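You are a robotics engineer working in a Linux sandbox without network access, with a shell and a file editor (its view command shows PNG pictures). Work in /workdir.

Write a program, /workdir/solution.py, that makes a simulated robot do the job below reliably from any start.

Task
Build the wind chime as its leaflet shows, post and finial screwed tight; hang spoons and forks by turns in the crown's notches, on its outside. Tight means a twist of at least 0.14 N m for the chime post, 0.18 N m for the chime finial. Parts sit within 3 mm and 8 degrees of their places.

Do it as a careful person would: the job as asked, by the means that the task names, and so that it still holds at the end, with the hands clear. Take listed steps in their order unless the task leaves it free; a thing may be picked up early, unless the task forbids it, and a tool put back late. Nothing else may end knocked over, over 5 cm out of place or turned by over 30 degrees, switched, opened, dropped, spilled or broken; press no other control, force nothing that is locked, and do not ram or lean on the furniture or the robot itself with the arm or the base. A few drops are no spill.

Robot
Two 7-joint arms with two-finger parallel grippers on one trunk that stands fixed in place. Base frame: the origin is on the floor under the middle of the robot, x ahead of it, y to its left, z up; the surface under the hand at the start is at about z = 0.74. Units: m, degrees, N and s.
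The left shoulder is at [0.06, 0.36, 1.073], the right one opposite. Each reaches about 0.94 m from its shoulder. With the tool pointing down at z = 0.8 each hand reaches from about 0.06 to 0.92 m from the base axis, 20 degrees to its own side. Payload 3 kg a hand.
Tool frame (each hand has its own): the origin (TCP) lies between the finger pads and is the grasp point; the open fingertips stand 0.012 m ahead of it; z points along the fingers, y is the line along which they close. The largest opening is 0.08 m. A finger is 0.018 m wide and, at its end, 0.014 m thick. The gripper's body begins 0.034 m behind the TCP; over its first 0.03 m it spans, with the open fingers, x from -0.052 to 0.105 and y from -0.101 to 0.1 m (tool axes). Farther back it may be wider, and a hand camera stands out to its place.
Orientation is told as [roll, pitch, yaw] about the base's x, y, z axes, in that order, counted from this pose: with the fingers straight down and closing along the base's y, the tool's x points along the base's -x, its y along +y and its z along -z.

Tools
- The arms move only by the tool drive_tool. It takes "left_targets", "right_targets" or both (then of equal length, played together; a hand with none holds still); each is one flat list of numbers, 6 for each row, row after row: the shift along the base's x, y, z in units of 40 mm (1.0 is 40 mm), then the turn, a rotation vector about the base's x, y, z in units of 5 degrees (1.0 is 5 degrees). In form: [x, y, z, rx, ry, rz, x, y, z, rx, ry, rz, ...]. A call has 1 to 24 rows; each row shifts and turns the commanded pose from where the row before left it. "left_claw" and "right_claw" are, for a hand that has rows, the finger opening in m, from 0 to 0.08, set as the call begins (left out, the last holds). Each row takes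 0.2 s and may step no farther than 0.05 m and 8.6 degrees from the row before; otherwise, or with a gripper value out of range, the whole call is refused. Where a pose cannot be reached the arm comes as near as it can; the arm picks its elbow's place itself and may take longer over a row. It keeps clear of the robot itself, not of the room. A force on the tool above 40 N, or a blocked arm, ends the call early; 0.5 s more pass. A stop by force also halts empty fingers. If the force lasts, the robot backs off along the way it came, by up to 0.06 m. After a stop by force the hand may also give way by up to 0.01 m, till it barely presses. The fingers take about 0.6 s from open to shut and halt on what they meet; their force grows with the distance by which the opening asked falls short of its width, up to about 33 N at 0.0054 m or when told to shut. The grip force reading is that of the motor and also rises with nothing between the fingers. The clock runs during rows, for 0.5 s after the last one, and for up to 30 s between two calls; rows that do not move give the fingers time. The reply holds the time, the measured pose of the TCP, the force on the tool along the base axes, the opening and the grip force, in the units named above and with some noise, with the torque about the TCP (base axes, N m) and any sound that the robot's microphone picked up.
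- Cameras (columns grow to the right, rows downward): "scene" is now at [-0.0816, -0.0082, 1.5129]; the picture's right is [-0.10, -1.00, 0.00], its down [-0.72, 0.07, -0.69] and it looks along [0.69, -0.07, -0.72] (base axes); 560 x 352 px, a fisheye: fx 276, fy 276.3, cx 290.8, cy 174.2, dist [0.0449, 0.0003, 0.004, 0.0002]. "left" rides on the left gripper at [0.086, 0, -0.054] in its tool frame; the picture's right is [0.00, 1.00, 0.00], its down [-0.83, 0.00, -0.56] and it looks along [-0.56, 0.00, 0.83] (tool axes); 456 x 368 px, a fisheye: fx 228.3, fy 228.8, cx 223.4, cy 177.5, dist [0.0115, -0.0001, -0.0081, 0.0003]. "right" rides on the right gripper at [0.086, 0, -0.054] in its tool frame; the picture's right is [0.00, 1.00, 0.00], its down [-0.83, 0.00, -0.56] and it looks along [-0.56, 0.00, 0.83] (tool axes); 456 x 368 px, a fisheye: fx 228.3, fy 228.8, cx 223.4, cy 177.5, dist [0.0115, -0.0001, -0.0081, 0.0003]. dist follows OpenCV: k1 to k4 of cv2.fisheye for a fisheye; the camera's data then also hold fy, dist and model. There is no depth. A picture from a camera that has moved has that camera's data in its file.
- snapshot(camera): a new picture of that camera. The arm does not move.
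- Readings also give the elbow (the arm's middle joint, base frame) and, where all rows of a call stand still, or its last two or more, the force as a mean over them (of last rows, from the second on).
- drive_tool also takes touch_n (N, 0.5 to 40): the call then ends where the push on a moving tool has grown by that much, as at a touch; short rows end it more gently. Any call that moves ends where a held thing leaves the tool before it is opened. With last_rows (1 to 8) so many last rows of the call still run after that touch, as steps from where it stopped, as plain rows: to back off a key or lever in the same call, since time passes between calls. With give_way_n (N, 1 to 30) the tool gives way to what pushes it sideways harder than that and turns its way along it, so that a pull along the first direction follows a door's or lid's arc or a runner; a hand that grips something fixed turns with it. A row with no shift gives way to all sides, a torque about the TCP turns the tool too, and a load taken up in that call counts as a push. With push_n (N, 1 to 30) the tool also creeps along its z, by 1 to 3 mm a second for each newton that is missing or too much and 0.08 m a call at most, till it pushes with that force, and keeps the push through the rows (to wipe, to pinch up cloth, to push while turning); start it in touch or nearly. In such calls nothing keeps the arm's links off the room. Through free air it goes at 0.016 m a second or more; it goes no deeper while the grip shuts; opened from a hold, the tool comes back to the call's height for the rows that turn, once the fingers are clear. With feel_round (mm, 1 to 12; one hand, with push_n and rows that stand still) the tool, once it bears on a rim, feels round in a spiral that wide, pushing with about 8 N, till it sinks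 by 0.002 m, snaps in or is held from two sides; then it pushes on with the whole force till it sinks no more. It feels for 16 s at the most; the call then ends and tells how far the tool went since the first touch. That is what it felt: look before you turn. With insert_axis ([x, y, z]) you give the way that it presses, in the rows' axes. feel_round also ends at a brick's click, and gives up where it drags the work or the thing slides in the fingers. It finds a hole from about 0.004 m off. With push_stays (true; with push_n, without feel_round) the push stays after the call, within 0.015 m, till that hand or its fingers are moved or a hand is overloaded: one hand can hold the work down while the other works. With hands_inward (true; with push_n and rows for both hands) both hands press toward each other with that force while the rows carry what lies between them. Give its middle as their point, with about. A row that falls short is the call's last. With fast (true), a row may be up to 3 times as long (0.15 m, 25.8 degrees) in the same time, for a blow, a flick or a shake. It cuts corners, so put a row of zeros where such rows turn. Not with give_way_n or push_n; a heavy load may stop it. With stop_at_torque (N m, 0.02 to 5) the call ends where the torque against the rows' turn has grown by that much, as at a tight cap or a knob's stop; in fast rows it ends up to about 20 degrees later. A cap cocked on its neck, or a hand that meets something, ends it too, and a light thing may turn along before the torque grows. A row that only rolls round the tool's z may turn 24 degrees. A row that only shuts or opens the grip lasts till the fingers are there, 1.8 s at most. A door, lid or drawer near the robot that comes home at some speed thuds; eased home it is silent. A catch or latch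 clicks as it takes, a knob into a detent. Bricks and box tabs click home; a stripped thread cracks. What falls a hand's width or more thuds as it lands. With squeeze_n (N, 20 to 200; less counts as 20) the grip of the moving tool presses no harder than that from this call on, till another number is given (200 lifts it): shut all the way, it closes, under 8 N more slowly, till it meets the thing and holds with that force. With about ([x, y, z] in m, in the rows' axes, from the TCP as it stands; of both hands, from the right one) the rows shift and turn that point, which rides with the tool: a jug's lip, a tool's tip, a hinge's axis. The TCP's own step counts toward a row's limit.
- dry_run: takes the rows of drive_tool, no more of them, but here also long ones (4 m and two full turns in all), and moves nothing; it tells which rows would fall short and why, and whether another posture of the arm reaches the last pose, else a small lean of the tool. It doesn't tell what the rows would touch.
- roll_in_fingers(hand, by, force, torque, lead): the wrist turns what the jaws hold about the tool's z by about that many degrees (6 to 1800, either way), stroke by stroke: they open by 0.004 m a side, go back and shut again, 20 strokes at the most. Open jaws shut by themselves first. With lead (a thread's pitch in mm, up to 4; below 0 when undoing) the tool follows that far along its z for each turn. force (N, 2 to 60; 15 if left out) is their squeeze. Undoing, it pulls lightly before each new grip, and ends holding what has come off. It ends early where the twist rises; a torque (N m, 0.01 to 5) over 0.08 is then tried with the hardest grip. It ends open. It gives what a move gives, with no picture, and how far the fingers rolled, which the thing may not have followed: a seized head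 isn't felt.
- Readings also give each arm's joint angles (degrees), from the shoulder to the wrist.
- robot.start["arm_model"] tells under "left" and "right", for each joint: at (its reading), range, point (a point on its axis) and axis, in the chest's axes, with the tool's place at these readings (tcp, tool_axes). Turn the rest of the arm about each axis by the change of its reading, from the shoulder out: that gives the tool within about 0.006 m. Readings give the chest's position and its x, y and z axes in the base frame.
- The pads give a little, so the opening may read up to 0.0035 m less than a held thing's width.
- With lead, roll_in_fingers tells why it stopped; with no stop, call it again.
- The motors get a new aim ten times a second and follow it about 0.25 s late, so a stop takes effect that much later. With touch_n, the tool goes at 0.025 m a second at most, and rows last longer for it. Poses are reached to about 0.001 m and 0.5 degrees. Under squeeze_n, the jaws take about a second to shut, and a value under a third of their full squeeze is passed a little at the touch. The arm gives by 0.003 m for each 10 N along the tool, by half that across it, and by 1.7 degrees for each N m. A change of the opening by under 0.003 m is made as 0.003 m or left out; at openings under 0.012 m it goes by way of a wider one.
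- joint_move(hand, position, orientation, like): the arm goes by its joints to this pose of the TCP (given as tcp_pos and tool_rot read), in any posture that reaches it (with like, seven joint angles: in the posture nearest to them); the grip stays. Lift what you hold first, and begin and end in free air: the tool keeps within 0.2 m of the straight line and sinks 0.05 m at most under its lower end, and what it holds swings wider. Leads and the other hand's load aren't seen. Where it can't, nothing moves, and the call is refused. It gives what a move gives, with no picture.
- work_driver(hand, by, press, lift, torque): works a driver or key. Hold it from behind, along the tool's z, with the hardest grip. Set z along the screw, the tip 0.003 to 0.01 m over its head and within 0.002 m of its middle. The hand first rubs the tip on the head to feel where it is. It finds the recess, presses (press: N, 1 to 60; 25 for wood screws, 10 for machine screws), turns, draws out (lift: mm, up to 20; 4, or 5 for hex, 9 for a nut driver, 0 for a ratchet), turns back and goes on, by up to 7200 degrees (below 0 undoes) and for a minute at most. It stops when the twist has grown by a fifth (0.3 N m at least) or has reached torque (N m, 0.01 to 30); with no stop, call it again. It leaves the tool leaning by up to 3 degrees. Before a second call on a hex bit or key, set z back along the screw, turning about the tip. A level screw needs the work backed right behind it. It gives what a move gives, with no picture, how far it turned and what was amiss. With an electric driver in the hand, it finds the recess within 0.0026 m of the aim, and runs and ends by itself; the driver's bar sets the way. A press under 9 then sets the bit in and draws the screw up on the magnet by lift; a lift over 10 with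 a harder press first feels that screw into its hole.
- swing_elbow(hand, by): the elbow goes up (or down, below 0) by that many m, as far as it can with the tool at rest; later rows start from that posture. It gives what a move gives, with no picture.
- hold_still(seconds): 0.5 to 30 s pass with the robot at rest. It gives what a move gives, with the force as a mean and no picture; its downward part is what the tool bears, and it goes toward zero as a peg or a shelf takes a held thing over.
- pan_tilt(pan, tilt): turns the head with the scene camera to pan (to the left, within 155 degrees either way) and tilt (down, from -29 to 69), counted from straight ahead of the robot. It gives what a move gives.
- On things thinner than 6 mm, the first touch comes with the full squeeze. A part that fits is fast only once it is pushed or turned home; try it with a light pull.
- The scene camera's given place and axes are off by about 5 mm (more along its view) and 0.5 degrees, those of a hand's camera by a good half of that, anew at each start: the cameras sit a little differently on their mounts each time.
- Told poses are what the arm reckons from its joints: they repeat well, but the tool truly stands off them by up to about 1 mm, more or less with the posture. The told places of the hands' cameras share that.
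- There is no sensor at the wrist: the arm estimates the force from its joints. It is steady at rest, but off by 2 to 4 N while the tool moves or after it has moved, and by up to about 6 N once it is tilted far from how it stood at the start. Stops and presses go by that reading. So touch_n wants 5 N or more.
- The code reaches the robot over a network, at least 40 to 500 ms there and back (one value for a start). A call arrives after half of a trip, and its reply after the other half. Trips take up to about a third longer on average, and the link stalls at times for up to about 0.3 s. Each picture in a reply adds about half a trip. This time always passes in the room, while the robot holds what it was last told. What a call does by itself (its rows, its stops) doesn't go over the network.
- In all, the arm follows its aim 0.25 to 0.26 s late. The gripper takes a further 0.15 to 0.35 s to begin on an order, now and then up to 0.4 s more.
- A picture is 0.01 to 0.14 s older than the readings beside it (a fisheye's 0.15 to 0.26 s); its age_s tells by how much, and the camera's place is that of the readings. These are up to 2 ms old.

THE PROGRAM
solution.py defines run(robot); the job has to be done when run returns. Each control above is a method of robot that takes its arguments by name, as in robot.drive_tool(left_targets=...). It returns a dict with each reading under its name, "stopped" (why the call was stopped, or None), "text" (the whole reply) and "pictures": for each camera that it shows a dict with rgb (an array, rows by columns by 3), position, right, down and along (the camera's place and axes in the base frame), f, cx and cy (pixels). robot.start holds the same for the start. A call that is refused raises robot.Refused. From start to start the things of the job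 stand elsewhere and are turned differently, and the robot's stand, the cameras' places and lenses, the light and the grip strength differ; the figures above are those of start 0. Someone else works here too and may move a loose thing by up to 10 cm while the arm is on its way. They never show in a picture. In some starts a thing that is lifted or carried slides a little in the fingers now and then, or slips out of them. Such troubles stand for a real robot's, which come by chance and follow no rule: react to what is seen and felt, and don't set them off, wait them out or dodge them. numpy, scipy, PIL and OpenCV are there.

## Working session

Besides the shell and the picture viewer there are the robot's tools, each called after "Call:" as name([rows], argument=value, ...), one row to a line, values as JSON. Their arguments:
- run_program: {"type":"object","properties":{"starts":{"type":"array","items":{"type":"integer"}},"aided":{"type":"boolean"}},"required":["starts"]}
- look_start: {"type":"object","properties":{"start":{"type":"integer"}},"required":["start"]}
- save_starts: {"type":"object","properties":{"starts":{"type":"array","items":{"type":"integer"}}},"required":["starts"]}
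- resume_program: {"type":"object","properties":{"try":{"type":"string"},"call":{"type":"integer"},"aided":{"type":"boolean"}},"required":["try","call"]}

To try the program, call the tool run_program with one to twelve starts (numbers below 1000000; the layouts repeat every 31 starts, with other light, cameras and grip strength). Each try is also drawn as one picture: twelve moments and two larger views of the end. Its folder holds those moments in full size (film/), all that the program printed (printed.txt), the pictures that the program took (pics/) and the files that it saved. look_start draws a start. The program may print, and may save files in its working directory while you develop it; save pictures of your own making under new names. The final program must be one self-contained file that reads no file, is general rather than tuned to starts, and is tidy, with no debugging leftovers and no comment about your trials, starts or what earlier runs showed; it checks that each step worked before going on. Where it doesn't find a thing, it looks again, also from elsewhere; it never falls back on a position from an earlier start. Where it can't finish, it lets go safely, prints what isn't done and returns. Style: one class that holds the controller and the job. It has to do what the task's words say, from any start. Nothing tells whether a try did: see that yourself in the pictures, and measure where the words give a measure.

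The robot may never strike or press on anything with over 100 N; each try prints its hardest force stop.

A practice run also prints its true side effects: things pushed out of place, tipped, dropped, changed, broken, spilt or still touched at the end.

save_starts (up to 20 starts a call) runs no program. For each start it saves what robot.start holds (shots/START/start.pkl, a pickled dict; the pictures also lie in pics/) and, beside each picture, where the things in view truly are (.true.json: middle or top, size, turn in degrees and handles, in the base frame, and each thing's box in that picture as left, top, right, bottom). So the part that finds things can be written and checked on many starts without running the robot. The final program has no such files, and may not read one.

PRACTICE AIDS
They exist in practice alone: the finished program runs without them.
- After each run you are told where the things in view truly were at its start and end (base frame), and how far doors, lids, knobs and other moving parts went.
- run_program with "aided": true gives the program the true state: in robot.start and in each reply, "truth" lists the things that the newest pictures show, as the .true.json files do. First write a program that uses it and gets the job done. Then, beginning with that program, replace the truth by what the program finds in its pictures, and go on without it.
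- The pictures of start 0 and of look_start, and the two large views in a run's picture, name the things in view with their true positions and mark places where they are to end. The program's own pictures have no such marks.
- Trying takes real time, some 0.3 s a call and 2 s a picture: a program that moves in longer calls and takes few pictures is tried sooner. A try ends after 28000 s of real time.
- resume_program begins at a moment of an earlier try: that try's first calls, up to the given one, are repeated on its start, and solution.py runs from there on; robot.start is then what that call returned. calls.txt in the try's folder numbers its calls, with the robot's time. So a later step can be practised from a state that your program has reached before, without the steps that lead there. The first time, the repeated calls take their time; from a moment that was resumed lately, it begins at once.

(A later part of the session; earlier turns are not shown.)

```bash
cd /workdir; sed -n 470,886p src/f_job.py
```

```text
        if name in self.built:
            return
        seat = STACK[name] * MM
        tip, attitude = self.thread(name, POST_TOP, min(POST_TOP - seat, 0.06))
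        self.peck(tip, attitude, LEDGE, [0.0007 * way + 0.0004 * k * heading(30) for k in (0, 1, -1) for way in LATTICE[:19]])
        drop = self.in_hand("left")["place"][2] - (tip[2] - POST_TOP + seat) - 0.002
        way = min(drop, self.pose("left")[0][2] - tip[2] + 0.028)
        self.shift("left", -way * UP, pace=0.004, touch_n=10)
        if drop - way > 0.06:
            self.lower_aslant(name, seat + TABLE + 0.025, attitude[0] - 75)
        else:
            self.lost.append(("left", self.release("left")))
            self.shift("left", (tip[2] + 0.03 - self.pose("left")[0][2]) * UP)
        self.find_lost()
        if name not in self.built:
            raise RuntimeError(f"the {name} is not on its seat")

    def lower_aslant(self, name, lowest, yaw):
        """Tips the hand aside of the post, round the part in its fingers, and takes that down."""
        hand, attitude = "left", (yaw, 58)
        part = self.in_hand(hand)
        tcp, tool = self.pose(hand)
        pivot = point_of(part, min(part["shape"]["profile"][:, 1].max() - 0.0025, (tcp - part["place"])[2]))
        self.lost.append((hand, self.let_go(hand)))
        self.move(hand, pivot, attitude, (pivot - tcp) @ tool, spin=3, squeeze_n=20)
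        (tcp, tool), boxes = self.pose(hand), hand_boxes(0.04)
        points, way = self.obstacles(["post", name]), 0
        while way < part["place"][2] - lowest and self.room(hand, boxes, tcp - way * UP, tool, points) > 0.008:
            way += 0.005
        self.shift(hand, -way * UP, pace=0.005, touch_n=12)
        self.fingers(hand, 0.04)
        self.shift(hand, 0.03 * UP - 0.07 * heading(yaw), pace=0.02, squeeze_n=200)

    # ------------------------------------------------------------ screwing

    def straddle(self, height):
        """Brings the open fingers down round what stands on the chime's axis at a height."""
        foot = self.things["foot"]
        attitude = self.outward("left", foot["place"]), 0
        if self.askew("left") > 35:
            self.park("left")
        self.travel("left", point_of(foot, height + 0.045), attitude, 0.045)
        if not self.settle("left", point_of(foot, height), attitude, pace=0.005, touch_n=7):
            raise RuntimeError("something is in the way over the chime")

    def roll(self, name, degrees, **options):
        """Screws down what is between the fingers; gives the reason if that stopped early."""
        self.reading = self.robot.roll_in_fingers(hand="left", by=degrees, force=15, lead=1.25, **options)
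        if "nothing" in (self.reading["stopped"] or ""):
            self.lost.append(("left", name))
            raise RuntimeError(f"the {name} is not between the fingers")
        return self.reading["stopped"] or ""

    def fit_post(self):
        """Stands the post on the stud, screws it down by its shaft and tightens it."""
        if "post" not in self.built:
            self.set_on_thread("post", STUD_TOP, 0)
        self.straddle(POST_TOP - 0.012)
        self.roll("post", 1150)
        self.shift("left", 0.05 * UP)
        self.tighten_post()

    def tighten_post(self):
        """Turns the post by its thick socket, from the side."""
        hand, lean, point = "left", -72, np.array([0, 0, 0.004])
        if self.askew(hand) > 35:
            self.park(hand)
        socket = point_of(self.things["foot"], 0.053)
        boxes, points = hand_boxes(0.04), self.obstacles(["foot", "post"])

        def room(first):
            return min(self.room(hand, boxes, socket + out * (heading(yaw) + 0.3 * UP), stance(yaw, lean), points)
                       for yaw in (first, first - 20, first - 40) for out in (0, 0.03, 0.07))

        first = max(self.outward(hand, socket) - np.arange(105, 170, 8), key=lambda yaw: min(room(yaw), 0.015))
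        last = first - 40
        self.hover(hand, socket + 0.11 * heading(first) + 0.3 * UP, (first, 0), 0.04)
        self.move(hand, socket + 0.09 * heading(first) + 0.15 * UP, (first, lean))
        self.move(hand, socket + 0.06 * heading(first) + 0.02 * UP, (first, lean))
        if not self.chime_in_place(self.look(hand)):
            self.lost.append((hand, "post"))
            raise RuntimeError("the chime is not where it was")
        twists = []
        while len(twists) < 2 or (len(twists) < 4 and max(twists) < 0.16):
            if not self.settle(hand, socket, (first, lean), point, pace=0.005, touch_n=9):
                raise RuntimeError("something is in the way of the post's socket")
            self.fingers(hand, 0)
            if abs(self.width(hand) - 0.0245) > 0.003:
                raise RuntimeError("the fingers miss the post's socket")
            self.move(hand, socket, (last, lean), point, spin=2)
            loaded = self.twist(hand)
            self.fingers(hand, 0.04)
            twists.append(loaded - self.twist(hand))
            print("twist", twists[-1])  # DEV
        self.move(hand, socket + 0.07 * heading(last) + 0.03 * UP, (last, lean))
        view = self.look(hand)
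        self.move(hand, socket + 0.1 * heading(last) + 0.2 * UP, (last, lean))
        self.move(hand, socket + 0.11 * heading(first) + 0.3 * UP, (first, 0))
        if not self.chime_in_place(view):
            self.lost.append((hand, "post"))
            raise RuntimeError("the chime is not where it was")
        if self.post_gap(view) > 0.0015:
            raise RuntimeError("the post does not go down its thread")

    def post_gap(self, view):
        """Sees how far the post stands above its seat."""
        seat = point_of(relocate([view], self.things["foot"], 2, 0.1), SEATS["post"] * MM)
        fits = [refit([view], new_thing("post", seat + gap * MM * UP), 0.7, 1, reaches=(2, 1.5, 1.5)) for gap in (0, 2, 4)]
        print("  post", [(round((t["place"][2] - seat[2]) * 1000, 1), round(t["support"], 2)) for t in fits])  # DEV
        return max(fits, key=lambda post: post["support"])["place"][2] - seat[2]

    def fit_finial(self):
        """Sets the finial on the post and screws it tight."""
        seat = SEATS["finial"] * MM
        if "finial" not in self.built:
            self.set_on_thread("finial", POST_TOP, 0.012)
        self.straddle(seat + 0.018)
        for _ in range(3):
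            if self.roll("finial", 1080):
                break
        self.shift("left", 0.05 * UP)
        if self.finial_gap() > 0.0035:
            raise RuntimeError("the finial does not go down its thread")
        self.straddle(seat + 0.012)
        if not any("rose" in self.roll("finial", 180, torque=0.2) for _ in range(3)):
            raise RuntimeError("the finial does not get tight")
        self.shift("left", 0.05 * UP)
        self.park("left")

    def finial_gap(self):
        """Sees how far the finial stands above its seat."""
        seat = point_of(self.things["foot"], STACK["finial"] * MM)
        window = colour_window(self.look("left"), "brass", seat + 0.016 * UP)
        fits = [(overlap([window], new_thing("finial", seat + gap * UP)), gap) for gap in np.arange(-3, 13) * MM]
        print("  gap", max(fits))  # DEV
        return max(fits)[1]

    # ------------------------------------------------------------ hanging the cutlery

    def count_notches(self):
        """Sees how the crown is turned, and gives the spoons every other notch and the forks those between."""
        if not self.find_on_post("right", "crown") or "crown" not in self.built:
            raise RuntimeError("the crown is not to be seen")
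        first = self.outward("right", self.things["foot"]["place"]) - 112.5
        first += wrap(bearing(self.things["crown"]["axes"][:, 0]) - first, 45)
        self.notches = {name: first + 45 * k for name, k in zip(SLOTS, (1, 3, 5, 7, 0, 2, 4, 6))}

    def hung_at(self, name):
        """A spoon or fork as it hangs in its notch."""
        crown, yaw = self.things["crown"], self.notches[name]
        drift = wrap(bearing(crown["axes"][:, 0]) - yaw, 45)
        self.notches = {other: notch + drift for other, notch in self.notches.items()}
        return new_thing(name.split()[0], crown["place"] - 0.0745 * heading(yaw + drift) + 0.035 * UP, yaw + drift)

    def piece_grip(self, name, piece):
        """A grip of the right hand on a spoon's or fork's handle: lengthwise, or across it if it has fallen."""
        yaw, lean = attitude_along(piece)
        options = [(yaw + wound, lean + more) for wound in (0, 360) for more in (0, 4, 8, 12, 18, 24)]
        shifts = [np.zeros(3)]
        if "fallen" in piece:
            options = [(yaw + 180 * k, lean) for k in range(-1, 4) for lean in range(-40, 25, 8)]
            shifts = [MM * piece["axes"] @ (x, 0, z) for z in (-6, -13, -20) for x in (0, 4, -4)]
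        for shift in shifts:
            grip = self.best_grip("right", [grasp_point(piece) + shift], hand_boxes(opening_for(piece)), options, [name])
            if grip:
                return grip[0], grip[1] + shift
        return None

    def pick_up(self, name):
        """Picks up a fallen spoon or fork by its handle; if it lies badly for that, lays it elsewhere."""
        if self.misses[name] % 2 or not self.piece_grip(name, self.things[name]):
            return self.fetch(name, self.things["foot"]["place"])
        self.misses[name] += 1
        self.grasp("right", name, lambda piece: self.piece_grip(name, piece))
        self.draw_out("right")
        self.misses[name] = 0

    def unhook(self, name):
        """Takes a spoon or fork off the crown, or off its rail and along that out of the rack."""
        hand, rack = "right", self.things["rack"]
        self.grasp(hand, name, lambda piece: self.piece_grip(name, piece))
        self.racked.discard(name)
        self.shift(hand, 0.016 * UP, pace=0.004)
        self.shift(hand, -0.022 * heading(self.attitude(hand)[0]), pace=0.005)
        self.shift(hand, 0.04 * UP, pace=0.02)
        (tcp, tool), along = self.pose(hand), rack["axes"][:, 1]
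        end = tcp + (0.16 - (tcp - rack["place"]) @ along) * along
        if inside(rack, tcp) > 0 and self.reaches(hand, end, tool):
            if self.room(hand, self.boxes(hand, 0.015), end, tool, self.obstacles()) > 0.008:
                self.move(hand, end)

    def hand_over(self, giver, taker, attitude):
        """Passes a spoon or fork to the other hand; the left takes it by its end, the right by its handle."""
        piece, tool, views = without(self.in_hand(giver), "grip"), stance(*attitude), [self.look(giver)]
        if taker == "left":
            piece["grip"] = ENDS[piece["kind"]]
        aside = SIDE[taker] * 0.08 * heading(ACROSS)
        self.travel(taker, grasp_point(piece) - 0.08 * tool[:, 2] + aside, attitude, opening_for(piece))
        for offset in ((0, 0.08, -0.05), (0, 0, -0.04)):
            self.move(taker, grasp_point(piece) + tool @ offset, attitude)
            views.append(self.look(taker))
        seen = relocate(views[1:], held_pose(views, piece), 1.5, 1.5, 2, 2, 7)
        print("  passed", ((grasp_point(seen) - grasp_point(piece)) * 1000).round(1), rotation_vector(seen["axes"] @ piece["axes"].T).round(1), round(seen["support"], 2))  # DEV
        piece = seen if seen["support"] > 0.35 else piece
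        if self.settle(taker, grasp_point(piece), pace=0.004, touch_n=8):
            self.fingers(taker, 0)
        if self.holds(taker, piece):
            del self.held[giver]
            self.note_held(taker, piece)
        empty = giver if taker in self.held else taker
        self.fingers(empty, 0.045)
        self.shift(empty, -0.08 * self.pose(empty)[1][:, 2], pace=0.02)
        self.shift(empty, SIDE[empty] * 0.08 * heading(ACROSS), pace=0.03)
        if empty == taker:
            raise RuntimeError(f"the {taker} hand misses the {piece['name']}")

    def regrip(self):
        """Has the left hand hold a spoon or fork by its end while the right takes it more nearly lengthwise."""
        if "right" in self.held:
            slant = righting_lean(self.held["right"])
            spread = max(75 - abs(slant), 70 if slant > 0 else 34)
            self.travel("right", MEETING, (ACROSS - 180, -spread / 2) if slant > 0 else (ACROSS, spread / 2))
            self.hand_over("right", "left", (ACROSS - 180, spread / 2))
        held = self.held["left"]
        self.move("left", MEETING, (ACROSS - 180, min(righting_lean(held) % 360 / 2, 60)), held["place"])
        yaw, lean = attitude_along(self.in_hand("left"))
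        self.hand_over("left", "right", (wrap(yaw), np.clip(lean, -60, 60)))
        self.park("left")

    def held_lengthwise(self):
        """Tells whether the right hand holds a spoon or fork so that it can hang it on the crown."""
        held = self.held.get("right")
        return held is not None and "grip" not in held and held["axes"][1, 1] > 0 and -5 < righting_lean(held) < 30

    def facing(self, piece):
        """The yaw at which the right hand faces a hanging spoon or fork."""
        yaw, now = bearing(piece["axes"][:, 0]), self.attitude("right")[0]
        middle = now if abs(wrap(yaw - now)) < 20 else self.outward("right", piece["place"]) + 45
        return middle + wrap(yaw - middle)

    def face_hook(self, goal, out, rise, aside=0.0):
        """The pose of the right hand that holds its spoon or fork out from and above a goal."""
        held = self.held["right"]
        attitude = self.facing(goal), np.clip(righting_lean(held), 0, 26)
        return goal["place"] - stance(*attitude) @ held["place"] + goal["axes"] @ (-out, aside, rise), attitude

    def carry_round(self, goal):
        """Carries the held spoon or fork round the crown toward a goal, so that it would not fall far."""
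        crown = self.things["crown"]["place"]
        middle = self.outward("right", crown) + 45
        first, last = middle + wrap(bearing(crown - self.pose("right")[0]) - middle), middle + wrap(self.facing(goal) - middle)
        for yaw in np.linspace(first, last, int(abs(last - first) / 40) + 2):
            swing = turn(UP, yaw - last)
            passed = dict(goal, place=crown + swing @ (goal["place"] - crown), axes=swing @ goal["axes"])
            self.hover("right", *self.face_hook(passed, 0.035, 0.025))

    def sight_notch(self, name):
        """Looks twice at the crown on the way to a notch; gives the spoon or fork as it is to hang there."""
        hand, views = "right", []
        inward = np.sign(wrap(self.notches[name] - self.outward(hand, self.things["foot"]["place"])))
        for go, offsets in ((self.hover, (0.028, 0.025, 0.03 * inward)), (self.move, (0.021, 0.021))):
            go(hand, *self.face_hook(self.hung_at(name), *offsets))
            views.append(self.look(hand))
            crown = dict(self.things["crown"], behind=[self.things["bead 2"], self.things["dome"]])
            crown = relocate(views, crown, 2.5, 1, 0.3, 4, 7, spins=(0, -9, 9, -18, 18))
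            print("  crown", crown["place"], round(bearing(crown["axes"][:, 0]), 1), round(crown["support"], 2))  # DEV
            if crown["support"] < 0.34:
                self.lost.append((hand, "crown"))
                raise RuntimeError("the crown is not where it was")
            self.things["crown"] = dict(crown, place=at_height(crown["place"], self.things["crown"]["place"][2]))
        return self.hung_at(name)

    def hook_on(self, goal):
        """Lowers the held spoon or fork till its hook is down over an edge, and lets go."""
        hand = "right"
        self.check_held(hand)
        attitude, hook = self.face_hook(goal, 0, 0)[1], point_of(self.held[hand], -0.03)
        for way in LATTICE[:7]:
            self.settle(hand, point_of(goal, -0.03) + 0.019 * UP + 0.002 * goal["axes"] @ way, attitude, hook, pace=0.005)
            self.shift(hand, -0.02 * UP, pace=0.002, touch_n=5)
            print("  hook", (self.in_hand(hand)["place"] - goal["place"]) @ goal["axes"] * 1000)  # DEV
            short = self.in_hand(hand)["place"][2] - goal["place"][2]
            if short < 0.003:
                self.release(hand)
                self.shift(hand, 0.03 * UP - 0.01 * heading(attitude[0]))
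                return
            self.shift(hand, (0.019 - short) * UP)
        raise RuntimeError(f"the {self.held[hand]['name']} does not hook on")

    def seen_hanging(self, name, goal):
        """Tells whether the right hand sees a spoon or fork hang about as in a goal, and notes its place."""
        view = self.look("right")
        piece = max((relocate([view], dict(goal, place=goal["place"] + rise * UP), 2.5, 1.5, 3, 3, 7) for rise in (0, 0.005)),
                    key=lambda thing: thing["support"])
        ray, facing = piece["place"] - view["eye"], goal["axes"][:, 0]
        piece["place"] = piece["place"] + ray * ((goal["place"] - piece["place"]) @ facing) / (ray @ facing)
        print("  hung", (piece["place"] - goal["place"]) @ goal["axes"] * 1000, piece["axes"][:, 2], round(piece["support"], 2))  # DEV
        there = likeness([view], piece) > 0.7
        if there:
            self.things[name] = piece
        return there

    def hang(self, name):
        """Hooks a spoon or fork into its notch."""
        for _ in range(6):
            if self.held_lengthwise():
                break
            if self.held:
                self.regrip()
            else:
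                (self.pick_up if "fallen" in self.things[name] else self.unhook)(name)
        else:
            raise RuntimeError(f"the {name} stays askew in the fingers")
        self.carry_round(self.hung_at(name))
        goal = self.sight_notch(name)
        self.hook_on(goal)
        if not self.seen_hanging(name, goal):
            self.lost.append(("right", name))
            raise RuntimeError(f"the {name} does not hang on the crown")
        _, aside, above = (point_of(self.things[name], -0.03) - point_of(goal, -0.03)) @ goal["axes"]
        if abs(aside) > 0.0027 or above > 0.0048:
            raise RuntimeError(f"the {name} is not down in its notch")
        self.built.append(name)

    def find_hanging(self, name):
        """Tells whether a spoon or fork that has left the fingers hangs on the crown or on its rail."""
        for goal in (self.hung_at(name), in_rack(self.things["rack"], name)):
            yaw = self.facing(goal)
            self.hover("right", goal["place"] + 0.035 * UP - 0.015 * heading(yaw), (yaw, 0), 0.05)
            if self.seen_hanging(name, goal):
                return True
        return False

    # ------------------------------------------------------------ the whole job

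    def find_lost(self):
        """Looks for what has left the fingers or was not in its place."""
        while self.lost:
            hand, name = self.lost[-1]
            if name in SLOTS:
                found = "laid" not in self.things[name] and self.find_hanging(name)
            else:
                near = name in self.built or apart(self.things[name]["place"], self.things["foot"]["place"]) < 0.02
                found = name in SEATS and near and self.find_on_post(hand, name)
            if not found:
                self.search(hand, name)
            self.lost.pop()

    def back_off(self, hand):
        """Takes a hand a little away from whatever it is near."""
        if hand in self.held and self.held[hand]["kind"] == "foot":
            self.lost.append((hand, self.release(hand)))
        if hand in self.held:
            self.shift(hand, 0.03 * UP, pace=0.005, touch_n=10)
            return
        for _ in range(3):
            (tcp, tool), width = self.pose(hand), np.clip(self.width(hand), 0.04, 0.08)
            if self.headroom(hand, hand_boxes(width), tcp, tool, self.obstacles()) > 0.015:
                return
            self.fingers(hand, width)
            self.shift(hand, -0.05 * tool[:, 2], pace=0.005, touch_n=10, squeeze_n=200)

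    def recover(self):
        """After a mishap: takes the hands clear, sets down a part that is still held, and looks for what is lost."""
        for hand in SIDE:
            with contextlib.suppress(RuntimeError):
                self.back_off(hand)
        for hand in sorted(SIDE, key=lambda other: other in self.held):
            held = self.held.get(hand)
            if held and ("grip" in held or not (held["name"] in ("post", "tube") or self.held_lengthwise())):
                with contextlib.suppress(RuntimeError):
                    self.put_down(hand, self.things["foot"]["place"])
            self.park(hand)
        self.find_lost()

    def leave_off(self):
        """Puts down or hangs back what the hands still hold, and takes them clear."""
        self.lost.clear()
        self.recover()
        if self.held_lengthwise():
            goal = in_rack(self.things["rack"], self.held["right"]["name"])
            self.hover("right", *self.face_hook(goal, 0.018, 0.021))
            self.hook_on(goal)
        for hand in SIDE:
            if hand in self.held:
                self.put_down(hand, self.things["foot"]["place"])
            self.park(hand)

    def attempt(self, step, *arguments):
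        """Tries a step up to seven times; tells whether it worked."""
        for again in range(7):
            try:
                if again:
                    self.recover()
                step(*arguments)
                return True
            except (RuntimeError, ValueError, LookupError, self.robot.Refused) as trouble:
                print("Trouble:", trouble)
                if not isinstance(trouble, RuntimeError): print(__import__("traceback").format_exc())  # DEV
        return False

    def run(self):
        steps = [("find the parts", self.survey), ("place the foot", self.place_foot),
                 ("screw on the post", self.fit_post),
                 *((f"put on the {name}", self.stack_part, name) for name in list(STACK)[:-1]),
                 ("screw on the finial", self.fit_finial),
                 ("find the notches", self.count_notches), *((f"hang {name}", self.hang, name) for name in SLOTS),
                 ("take the hand clear", self.park, "right")]
        while steps and self.attempt(*steps[0][1:]):
            steps.pop(0)
        if steps:
            self.attempt(self.leave_off)
            print("Not done:", ", ".join(step[0] for step in steps))


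def run(robot):
    WindChime(robot).run()
```

```bash
cd /workdir; cat src/d_room.py
```

```text
# ---------------------------------------------------------------- things and the room round them

def new_thing(kind, place, yaw=0.0):
    return dict(kind=kind, shape=SHAPES[kind], place=np.array(place, float), axes=turn(UP, yaw), support=0.0)


def refit(views, thing, shift, rise, tilt=0.0, spin=0.0, reaches=(4, 3, 2, 2, 1.5, 1.5)):
    """A copy of the thing fitted to the views, given how far off it may be (mm and degrees)."""
    thing = dict(thing, slack=slack_of(shift, rise, tilt, spin))
    fit(views, [thing], reaches)
    return thing


def best_fit(views, trials, last=(3, 2, 2)):
    """Fits several guesses at a thing, the better ones more closely, and gives the best."""
    for reaches, count in (((4, 3), 10), (last, 1)):
        for trial in trials:
            fit(views, [trial], reaches)
        trials = sorted(trials, key=lambda other: other["doubt"] - other["support"])[:count]
    return trials[0]


def relocate(views, thing, step, rise, tilt=0.0, spin=0.0, count=19, lifts=(0,), spins=(0,)):
    """Like refit, but from places some mm apart round about, since an outline may catch on the wrong edges."""
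    return best_fit(views, [dict(thing, place=thing["place"] + MM * (step * way + lift * UP),
                                 axes=turn(UP, degrees) @ thing["axes"], slack=slack_of(step, rise, tilt, spin),
                                 doubt=0.02 * np.linalg.norm(way) + 0.002 * abs(degrees))
                            for way in LATTICE[:count] for lift in lifts for degrees in spins])


def resting_pose(views, thing, floor):
    """A copy of a small or flat part fitted to close views, of all the ways in which it may rest on a floor."""
    if thing["kind"] == "finial":
        return dict(finial_pose(views, thing, floor, True), views=views, floor=floor)
    upright = tipped(thing, 0, 0, floor)
    others = [tipped(thing, *way, floor) for way in itertools.product(range(0, 360, 30), TILTS[thing["kind"]])]
    trials = [dict(guess, place=guess["place"] + MM * (3 * way + 1.5 * UP), slack=slack_of(3, 1.5, *looseness(guess)), doubt=0)
              for guess in others for way in LATTICE[:7]]
    return max(relocate(views, upright, 2, 1.5, *looseness(upright), lifts=(0, 2.5)), best_fit(views, trials),
               key=lambda other: other["support"] + 0.03 * stands(other))


def tint(view, thing):
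    """How much of a turned body's place in a view has its colour."""
    points = surface(thing)
    points = points[~hidden_by(dict(thing, shape=dict(profile=thing["shape"]["profile"])), points, view["eye"])]
    inward = np.cross(np.cross(points - thing["place"], thing["axes"][:, 2]), thing["axes"][:, 2])
    total, seen = colour_plan([view], thing["shape"]["colour"], (points + 0.002 * unit(inward))[None])
    return total.sum() / (seen.sum() + 1)


def held_pose(views, thing):
    """A copy of a held thing fitted to views, the first from the hand that holds it; it may have slid and pivoted."""
    tcp, closing, trials = views[0]["tcp"], views[0]["tool"][:, 1], []
    ahead, play = np.cross(closing, UP), 0 if thing["kind"] == "finial" else 2
    ways = list(itertools.product(range(-2, 11, 2), np.unique(play * np.arange(-9, 10)), [0]))
    if thing["kind"] in ENDS:
        ways += itertools.product((0, 3, 6), range(-12, 13, 4), (-10, -7, -4, 4, 7, 10))
    for slide, pivot, roll in ways:
        swing = turn(ahead, roll) @ turn(closing, pivot)
        place = tcp + swing @ (thing["place"] - tcp) - slide * MM * UP
        shifts = [np.r_[MM * way, 0, 0, 0] for way in (1.5 * UP, 0.2 * closing, 0.2 * ahead)]
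        turns = [np.radians(np.r_[np.cross(axis, place - tcp), axis])
                 for axis in (play * closing, 0.6 * ahead, looseness(thing)[1] * UP)]
        trials.append(dict(thing, place=place, axes=swing @ thing["axes"], slack=np.transpose(shifts + turns),
                           doubt=0.004 * (abs(slide) + abs(pivot) + abs(roll))))
    return best_fit(views, trials, (3, 2, 1.5, 1.5))


def carried(held, tcp, tool):
    """A thing that is known in the tool frame, in the base frame."""
    return dict(held, place=tcp + tool @ held["place"], axes=tool @ held["axes"])


def point_of(thing, height):
    return thing["place"] + height * thing["axes"][:, 2]


def grip_of(thing):
    """The grasp point in a thing's own axes and its width there: the usual ones, unless it has others for now."""
    height, width = GRIPS[thing["kind"]]
    return thing.get("grip", (height * MM * UP, width * MM))


def grasp_point(thing):
    return thing["place"] + thing["axes"] @ grip_of(thing)[0]


def opening_for(thing):
    return grip_of(thing)[1] + 0.016


def without(thing, *keys):
    return {key: value for key, value in thing.items() if key not in keys}


def stands(thing):
    return thing["axes"][2, 2] > 0.975


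def radius_of(thing):
    return np.linalg.norm((surface(thing) - thing["place"]) @ thing["axes"][:, :2], axis=1).max()


def middle_of(thing):
    profile = thing["shape"].get("profile")
    return point_of(thing, -thing["shape"]["half"][0] if profile is None else profile[:, 1].max() / 2)


def tipped(thing, toward, degrees, floor):
    """An upright part tipped toward a heading about its middle, and resting on a floor."""
    other = dict(thing, axes=turn(heading(toward + 90), degrees) @ turn(UP, bearing(thing["axes"][:, 0])))
    other["place"] = other["place"] + middle_of(thing) - middle_of(other)
    return dict(other, place=other["place"] + (floor - surface(other)[:, 2].min()) * UP)


def surface(thing):
    """Points all over a thing."""
    shape = thing["shape"]
    if "surface" not in shape:
        points = [along_wires(shape["wires"], 0.008)[0]] if "wires" in shape else []
        profile = shape.get("profile", [])
        for a, b in zip(profile[1:], profile[2:]):
            for r, z in np.linspace(a, b, int(np.linalg.norm(b - a) / 0.006) + 1, endpoint=False):
                angle = np.linspace(0, 2 * np.pi, int(r / MM) + 4, endpoint=False)
                points.append(np.stack([r * np.cos(angle), r * np.sin(angle), np.full_like(angle, z)], 1))
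        shape["surface"] = np.vstack(points)
    return thing["place"] + shape["surface"] @ thing["axes"].T


def hand_boxes(width):
    """The spans along the tool's axes of boxes round one half of a hand and its wrist."""
    w = width / 2 / MM
    return MM * np.array([
        [(-9, 9), (w, w + 14), (5, 12)], [(-9, 9), (w, w + 24), (-5, 5)],
        [(-11, 11), (w, w + 30), (-12, -5)], [(-11, 11), (w, w + 36), (-34, -12)],
        [(-24, 24), (0, 101), (-50, -34)], [(-32, 32), (0, 101), (-110, -50)],
        [(-52, -24), (0, 18), (-85, -41)], [(24, 96), (0, 20), (-85, -47)], [(96, 115), (0, 20), (-90, -60)],
        [(-55, 55), (0, 55), (-200, -110)], [(-90, 90), (0, 90), (-330, -200)]])


def forearm(shoulder, tcp, tool):
    """The wrist's middle and the forearm's direction, with the elbow over the arm."""
    span = tcp - 0.207 * tool[:, 2] - shoulder
    span -= 0.088 * unit(span - (span @ tool[:, 2]) * tool[:, 2])
    length = np.linalg.norm(span)
    slope = 12 + np.degrees(np.arccos(min((length ** 2 + 0.393 ** 2 - 0.327 ** 2) / (2 * 0.393 * length), 1)))
    return shoulder + span, turn(heading(bearing(span) + 90), slope) @ span / length


def forearm_balls(shoulder, tcp, tool):
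    """The middles of balls that fill the forearm, which bulges to the inner side of the wrist."""
    wrist, along = forearm(shoulder, tcp, tool)
    back_and_aside = [(0, 0), (0, 40), (0, 75), (60, 65), (120, 50), (180, 30), (240, 0)]
    return wrist - MM * np.dot(back_and_aside, [along, np.sign(shoulder[1]) * unit(np.cross(along, tool[:, 2]))])


def gap(boxes, tcp, tool, points):
    """The distance from a hand's boxes to the nearest point."""
    local = (points - tcp) @ tool
    local[:, 1] = np.abs(local[:, 1])
    local = local[((local > boxes[..., 0].min(0) - 0.03) & (local < boxes[..., 1].max(0) + 0.03)).all(1)]
    beyond = np.maximum(np.maximum(boxes[..., 0] - local[:, None], local[:, None] - boxes[..., 1]), 0)
    return float(np.sqrt((beyond ** 2).sum(-1).min(initial=0.03 ** 2)))


def corners(boxes, tcp, tool):
    local = np.array([boxes[:, [0, 1, 2], [x, 1, z]] * (1, y, 1) for x in (0, 1) for y in (-1, 1) for z in (0, 1)])
    return tcp + local.reshape(-1, 3) @ tool.T


def in_rack(rack, name):
    """A spoon or fork as it hangs on its rail."""
    return dict(new_thing(name.split()[0], rack["place"] + rack["axes"] @ SLOTS[name]), axes=rack["axes"])


def inside(plate, points):
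    """How far points lie within the outline of the board or the rack."""
    local = (points - plate["place"]) @ plate["axes"]
    return (plate["shape"]["half"] - np.abs(local[..., :2])).min(-1)


def looseness(thing):
    """How many degrees a loose thing's tilt and heading may be off from what was last seen."""
    if not stands(thing):
        return 4, 4
    return {"disc": (4, 0), "dome": (2, 0), "crown": (1, 6), "board": (0, 3), "rack": (0, 3),
            "post": (0.5, 0), "spoon": (2, 2), "fork": (2, 2)}.get(thing["kind"], (0, 0))


def upright_guesses(kind, place):
    return [new_thing(kind, place, yaw) for yaw in range(0, 45 if kind == "crown" else 1, 9)]


# ---------------------------------------------------------------- fallen spoons and forks

def toppled(kind, middle, toward, tilt, flip):
    """A spoon or fork whose top is tipped toward a heading, resting on a floor with its middle over a place."""
    axes = turn(UP, toward) @ turn([0, 1, 0], tilt) @ turn(UP, flip)
    piece = dict(new_thing(kind, middle + 0.068 * axes[:, 2]), axes=axes, fallen=True)
    return dict(piece, place=piece["place"] + (middle[2] - surface(piece)[:, 2].min()) * UP)


def leaning_guesses(kind, rack):
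    """The ways in which a spoon or fork may stand on the rack's base against a rail."""
    for (x, side), tilt, flip in itertools.product(((-40, 1), (-40, -1), (40, 1)), (9, 15, 21, 27), (0, 180)):
        piece = toppled(kind, 0.01 * UP, 90 - 90 * side, tilt, flip)
        points = surface(piece)
        front = (side * points[(points[:, 2] > 0.118) & (points[:, 2] < 0.134), 0]).max()
        for y in range(-110, 111, 5):
            place = piece["place"] + (x * MM - side * (front + 0.0012), y * MM, 0)
            yield dict(piece, place=rack["place"] + rack["axes"] @ place, axes=rack["axes"] @ piece["axes"])


def lying_guesses(kind, place, yaw):
    """The ways in which a spoon or fork may lie about a place, along a heading."""
    rests = [*itertools.product((84, 91), (0, 180)), (90, 90), (90, -90), (62, 180), (73, 180)]
    for toward, rest, along, aside in itertools.product((yaw, yaw + 180), rests, (-16, -8, 0, 8, 16), (-3, 0, 3)):
        yield toppled(kind, place + MM * turn(UP, yaw) @ (along, aside, 0), toward, *rest)


def likeness(views, piece):
    """How well a fitted spoon or fork lies on edges, and stands out in colour from the ground on both sides."""
    heights = np.linspace(-130, -5, 26)
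    middle = np.stack([np.interp(heights, [-84, -58], [8, 0]), 0 * heights, heights], 1)
    aside = np.outer(np.interp(heights, [-136, -114, -99, -90, -58, -22], [15, 18, 16, 8, 8, 12]), (0, 1, 0))
    lines = piece["place"] + MM * np.array([middle, middle - aside, middle + aside]) @ piece["axes"].T
    shares = []
    for view in views:
        logs = np.log(sample(view["rgb"], project(view, lines)) + 8)
        logs -= 0.6 * logs.mean(-1, keepdims=True)
        to_one, across, to_other = np.linalg.norm(logs - np.roll(logs, -1, 0), axis=-1)
        shares += list(np.clip((np.minimum(to_one, to_other) - across / 2) / 0.15, 0, 1)[in_sight(view, lines).all(0)])
    return piece["support"] + 0.6 * sum(shares) / (len(shares) + 8)


def fallen_poses(views, guesses):
    """Fits guesses at a fallen spoon or fork; gives the best for each of a few places, the best first."""
    for reaches in ((4, 3), (4, 3, 2, 2)):
        guesses = [refit(views, guess, 3, 2, 4, 4, reaches) for guess in guesses]
        for piece in guesses:
            piece["merit"] = likeness(views, piece)
        guesses = sorted(guesses, key=lambda piece: -piece["merit"])[:60]
    return [piece for k, piece in enumerate(guesses)
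            if all(apart(middle_of(piece), middle_of(better)) > 0.03 for better in guesses[:k])]


def pinches(thing):
    """Any ways of getting the fingers round a fallen thing, the surest first: grip, opening and yaws."""
    if thing["kind"] not in ENDS:
        middle = (middle_of(thing) - thing["place"]) @ thing["axes"]
        span = 2 * np.linalg.norm(surface(thing) - middle_of(thing), axis=1).max()
        yield (middle, span), min(span + 0.012, 0.08), range(-220, 241, 10)
        return
    yaw = attitude_along(thing)[0]
    for askew, (point, width) in itertools.product(range(0, 71, 10), [ENDS[thing["kind"]], *PINCHES]):
        opening = (width + 0.018 * np.sin(np.radians(askew))) / np.cos(np.radians(askew)) + 0.012
        if opening < 0.08 and askew < (25 if width > 0.02 else 90):
            yield (point, width), opening, [yaw + 180 * k + aside for k in range(-1, 4) for aside in {askew, -askew}]


def attitude_along(piece):
    """The yaw and lean of a hand that points down a spoon's or fork's handle, with its camera off the hook's side."""
    yaw, axis = bearing(piece["axes"][:, 1]) - 90, piece["axes"][:, 2]
    return yaw, np.degrees(np.arctan2(-axis @ heading(yaw), axis[2]))


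def righting_lean(held):
    """The lean of a hand at which the thing that it holds stands upright."""
    return np.degrees(np.arctan2(-held["axes"][0, 2], -held["axes"][2, 2]))


def laying_lean(held, lean):
    """The lean at which a hand, now at some lean, sets down what it holds: standing if it can, else lying level."""
    upright = righting_lean(held)
    if held["kind"] in ENDS:
        return np.clip(wrap(upright + 100, 180) - 10, -46, 26)
    if "grip" in held:
        return np.clip(lean, -46, 26)
    if abs(upright) > 30:
        return max(upright - np.sign(upright) * (94 if held["kind"] == "finial" else 90), -46)
    return upright
```

```bash
cd /workdir; dev/build.sh final; cat dev/debug.py; cat dev/t81.py dev/t84.py; cat dev/mk.sh; cat dev/inject.py; cat dev/x7.py
```

```text
2119 solution.py


# ======== development wrapper
import pickle as _pk, time as _tm, traceback as _tb
np.set_printoptions(precision=4, suppress=True, linewidth=200)
_LOG = dict(views=[], n=0, depth=0, stage='')
def _fmt(a):
    if isinstance(a, np.ndarray): return str(a.round(4).tolist())
    if isinstance(a, (tuple, list)): return '(' + ','.join(_fmt(x) for x in a[:6]) + ')'
    if isinstance(a, (float, np.floating)): return '%.4g' % a
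    if callable(a) or isinstance(a, dict): return '.'
    return str(a)
class _Robot:
    def __init__(s, r): s._r = r; s.start = r.start; s.Refused = r.Refused
    def __getattr__(s, n):
        def f(**k):
            r = getattr(s._r, n)(**k); _LOG['n'] += 1
            h = k.get('hand') or ('left' if 'left_targets' in k else 'right' if 'right_targets' in k else None)
            if 'truth' in r and n == 'snapshot': _LOG['truth'] = r['truth']
            if n != 'snapshot':
                extra = [l for l in r['text'].split('\n') if not l.startswith(('t:', 'left_', 'right_', 'chest', 'head', 'left joints', 'right joints'))]
                if h: print('      .%d %s %s t%.0f' % (_LOG['n'], n[:5], h[0], r['t']), r[h + '_tcp_pos'], r[h + '_tool_rot'], 'F', r[h + '_wrist_force'], 'Tz', r[h + '_ft_torque'][2], 'w', r[h + '_width'], r[h + '_grip_force'], 'q', *[round(x) for x in r[h + '_joint angles']])
                for l in extra: print('    >>', _LOG['n'], l[:260])
            return r
        return f
def _wrap(name):
    old = getattr(WindChime, name)
    def f(self, *a, **k):
        print(' ' * _LOG['depth'] + '#%d' % _LOG['n'], name, *[_fmt(x) for x in a if not (isinstance(x, list) and x and isinstance(x[0], dict))])
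        _LOG['depth'] += 1; was = _LOG['stage']; _LOG['stage'] = was + '/' + name + ''.join(' ' + x for x in a if isinstance(x, str))
        if _LOG['depth'] == 1: _pk.dump({k: ({n: {a: b for a, b in t.items() if a != 'views'} for n, t in v.items()} if k in ('things', 'held') else v) for k, v in self.__dict__.items() if k not in ('robot', 'reading', 'views')}, open('state_%d.pkl' % _LOG['n'], 'wb'))
        try: return old(self, *a, **k)
        finally: _LOG['depth'] -= 1; _LOG['stage'] = was
    setattr(WindChime, name, f)
_QUIET = 'run piece_grip held_lengthwise facing guesses face_hook bends_back off_wall twist find_wall chime_in_place askew grounded aside_grip free_ground follow part_grip ceiling first_notch route pose outward attitude width drive shift move settle fingers rest reaches floor obstacles boxes room best_grip note let_go hung_at build_in spot_margins all_round travel hover look in_hand note_held holds upright identify overview attempt steps'.split()
for _n in [n for n in vars(WindChime) if not n.startswith('_') and n not in _QUIET]: _wrap(_n)
_look = WindChime.look
def _look2(self, hand):
    v = _look(self, hand)
    strip = lambda t: {k: x for k, x in t.items() if k in ('kind', 'place', 'axes', 'name')}
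    _LOG['views'].append(dict(n=_LOG['n'], stage=_LOG['stage'], hand=hand, pic=_LOG['pic'], tcp=v['tcp'], tool=v['tool'], width=v['width'], mount=list(self.mount[hand]), cloth=v['cloth'],
        things={n: strip(t) for n, t in self.things.items()}, held={h: strip(t) for h, t in self.held.items()}, truth=_LOG.pop('truth', None)))
    print('      view', len(_LOG['views']) - 1)
    return v
WindChime.look = _look2
_mv = make_view
def make_view(picture, *a):
    _LOG['pic'] = picture
    return _mv(picture, *a)
def run(robot):
    import contextlib, io
    r = _Robot(robot)
    if 'left' not in r.start.get('pictures', {}) or 'right' not in r.start['pictures'] or 'arm_model' not in r.start:
        r.start = dict(r.start, pictures={h: robot.snapshot(camera=h)['pictures'][h] for h in SIDE}, arm_model=_pk.load(open('/workdir/shots/0/start.pkl', 'rb'))['arm_model'])
    c = WindChime(r); t0 = _tm.process_time(); o = io.StringIO(); end = ''
    with contextlib.redirect_stdout(o):
        try: _script(c)
        except Exception: end = _tb.format_exc(); print(end)
    open('log.txt', 'w').write(o.getvalue())
    print(*[l for l in o.getvalue().split('\n') if l.startswith(('Not done', 'Trouble')) and 'slipped' not in l], end[-160:], 'END cpu %.0f' % (_tm.process_time() - t0), sep='\n')
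    for k in range(0, len(_LOG['views']), 50): _pk.dump(_LOG['views'][k:k + 50], open('views%02d.pkl' % (k // 50), 'wb'))
def _restore(c, run, n):
    c.__dict__.update(_pk.load(open('/workdir/runs/%s/state_%d.pkl' % (run, n), 'rb')))
    for t in list(c.things.values()) + list(c.held.values()): t['shape'] = SHAPES[t['kind'].split("'")[0]]
    L = sum((_pk.load(open(f, 'rb')) for f in sorted(__import__('glob').glob('/workdir/runs/%s/views*.pkl' % run))), [])
    c.views = {h: [_mv(r['pic'], r['tcp'], r['tool'], r['width'], c.mount[h], c.cloth[h]) for r in L if r['stage'] == '/survey' and r['hand'] == h] for h in SIDE}
    c.doubtful.add('finial')
def _script(c): c.run()
from r import *
L=views(sys.argv[1]); ks=[int(a) for a in sys.argv[2:]]
save([raw(L[k]) for k in ks],3)
from r import *
import time
D=pickle.load(open('/workdir/tmp/drops3.pkl','rb'))
def ctl(S):
    c=WindChime.__new__(WindChime); c.__dict__.update(S)
    for t in c.things.values(): t['shape']=SHAPES[t['kind'].split("'")[0]]
    return c
if __name__=='__main__':
 for i,(run,n,name,S) in enumerate(D):
    if i%2!=int(sys.argv[1]): continue
    c=ctl(S); p=c.things[name]; yaw,lean=attitude_along(p); o='%2d %s t%4d '%(i,name,lean)
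    for s,w in ((12,14),(26,13),(50,7),(75,5),(114,27 if 'spoon' in name else 21)):
        base=point_of(p,-s*MM)+p['axes'][:,0]*np.interp(-s,[-84,-58],[.008,0]); r='-'
        for off in (0,15,30,45,60):
            wid=(w+18*np.sin(np.radians(off)))/np.cos(np.radians(off))*MM+.012
            opts=[(yaw+180*k+d,l) for k in range(-1,4) for d in {off,-off} for l in range(-40,25,8)]
            pl=at_height(base,max(base[2],c.floor(base)+.0055))
            g=c.best_grip('right',[pl],hand_boxes(min(wid,.08)),opts,[name])
            if g: r='%d/l%d'%(off,g[0][1]); break
        o+=' s%d:%-8s'%(s,r)
    print(o,flush=True)
mk () 
{ 
    ( echo "_CASE=$1; _ONLY=True";
    cat dev/inject.py dev/x5.py ) > tmp/x.py;
    dev/build.sh dev tmp/x.py
}

# ======== practice only: let go of what is held somewhere on its way, to try the recovery
_DROP = dict(plan={}, rng=np.random.default_rng(int(abs(_tm.time() * 1000)) % 100000), left=None, name=None)
_drive = WindChime.drive
def _drive2(self, hand, rows, width=None, **options):
    held = self.held.get(hand)
    if held is None or held.get('name') is None:
        return _drive(self, hand, rows, width, **options)
    if _DROP['name'] != held['name'] or _DROP['left'] is None:
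        _DROP['name'] = held['name']
        _DROP['left'] = _DROP['plan'].pop(held['name'], 1e9)
    steps = np.cumsum(np.linalg.norm(np.array(rows)[:, :3], axis=1))
    if steps[-1] < _DROP['left'] or 'touch_n' in options:
        _DROP['left'] -= steps[-1]
        return _drive(self, hand, rows, width, **options)
    k = int(np.searchsorted(steps, _DROP['left']))
    _DROP['left'] = None
    _drive(self, hand, list(rows[:k + 1]), width)
    print('INJECT', held['name'], self.pose(hand)[0])
    self.reading = self.robot.drive_tool(**{hand + '_targets': [0] * 18, hand + '_claw': min(self.width(hand) + 0.012, 0.08)})
    self.reading = self.robot.drive_tool(**{hand + "_targets": [0] * 30, hand + "_claw": 0})
    return _drive(self, hand, [[0] * 6] * 2)
WindChime.drive = _drive2
def _script(c):
    rng = _DROP['rng']; parts = rng.uniform() < _PARTS
    steps = [(None, c.survey), (None, c.place_foot), ('post', c.fit_post)] + [(n, lambda n=n: c.stack_part(n)) for n in list(STACK)[:-1]] + [('finial', c.fit_finial), (None, c.count_notches)]
    for name, s in steps:
        if parts and name and rng.uniform() < {'post': .25, 'finial': 1}.get(name, .5): _DROP['plan'][name] = rng.uniform(0.03, 0.7 if name != 'finial' else 0.9)
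        ok = c.attempt(s); _DROP['plan'].clear(); _DROP['left'] = None
        if not ok: print('Not done:', name); c.attempt(c.leave_off); return
    if parts: return
    for k, name in enumerate(SLOTS):
        if rng.uniform() < 0.6: _DROP['plan'][name] = rng.uniform(0.02, 0.6)
        ok = _try(c, c.hang, name, n=6); _DROP['plan'].clear(); _DROP['left'] = None
        if not ok:
            c.lost.clear(); print('Not done:', name)
            if c.held: break
            c.recover()
    c.park('right')
```

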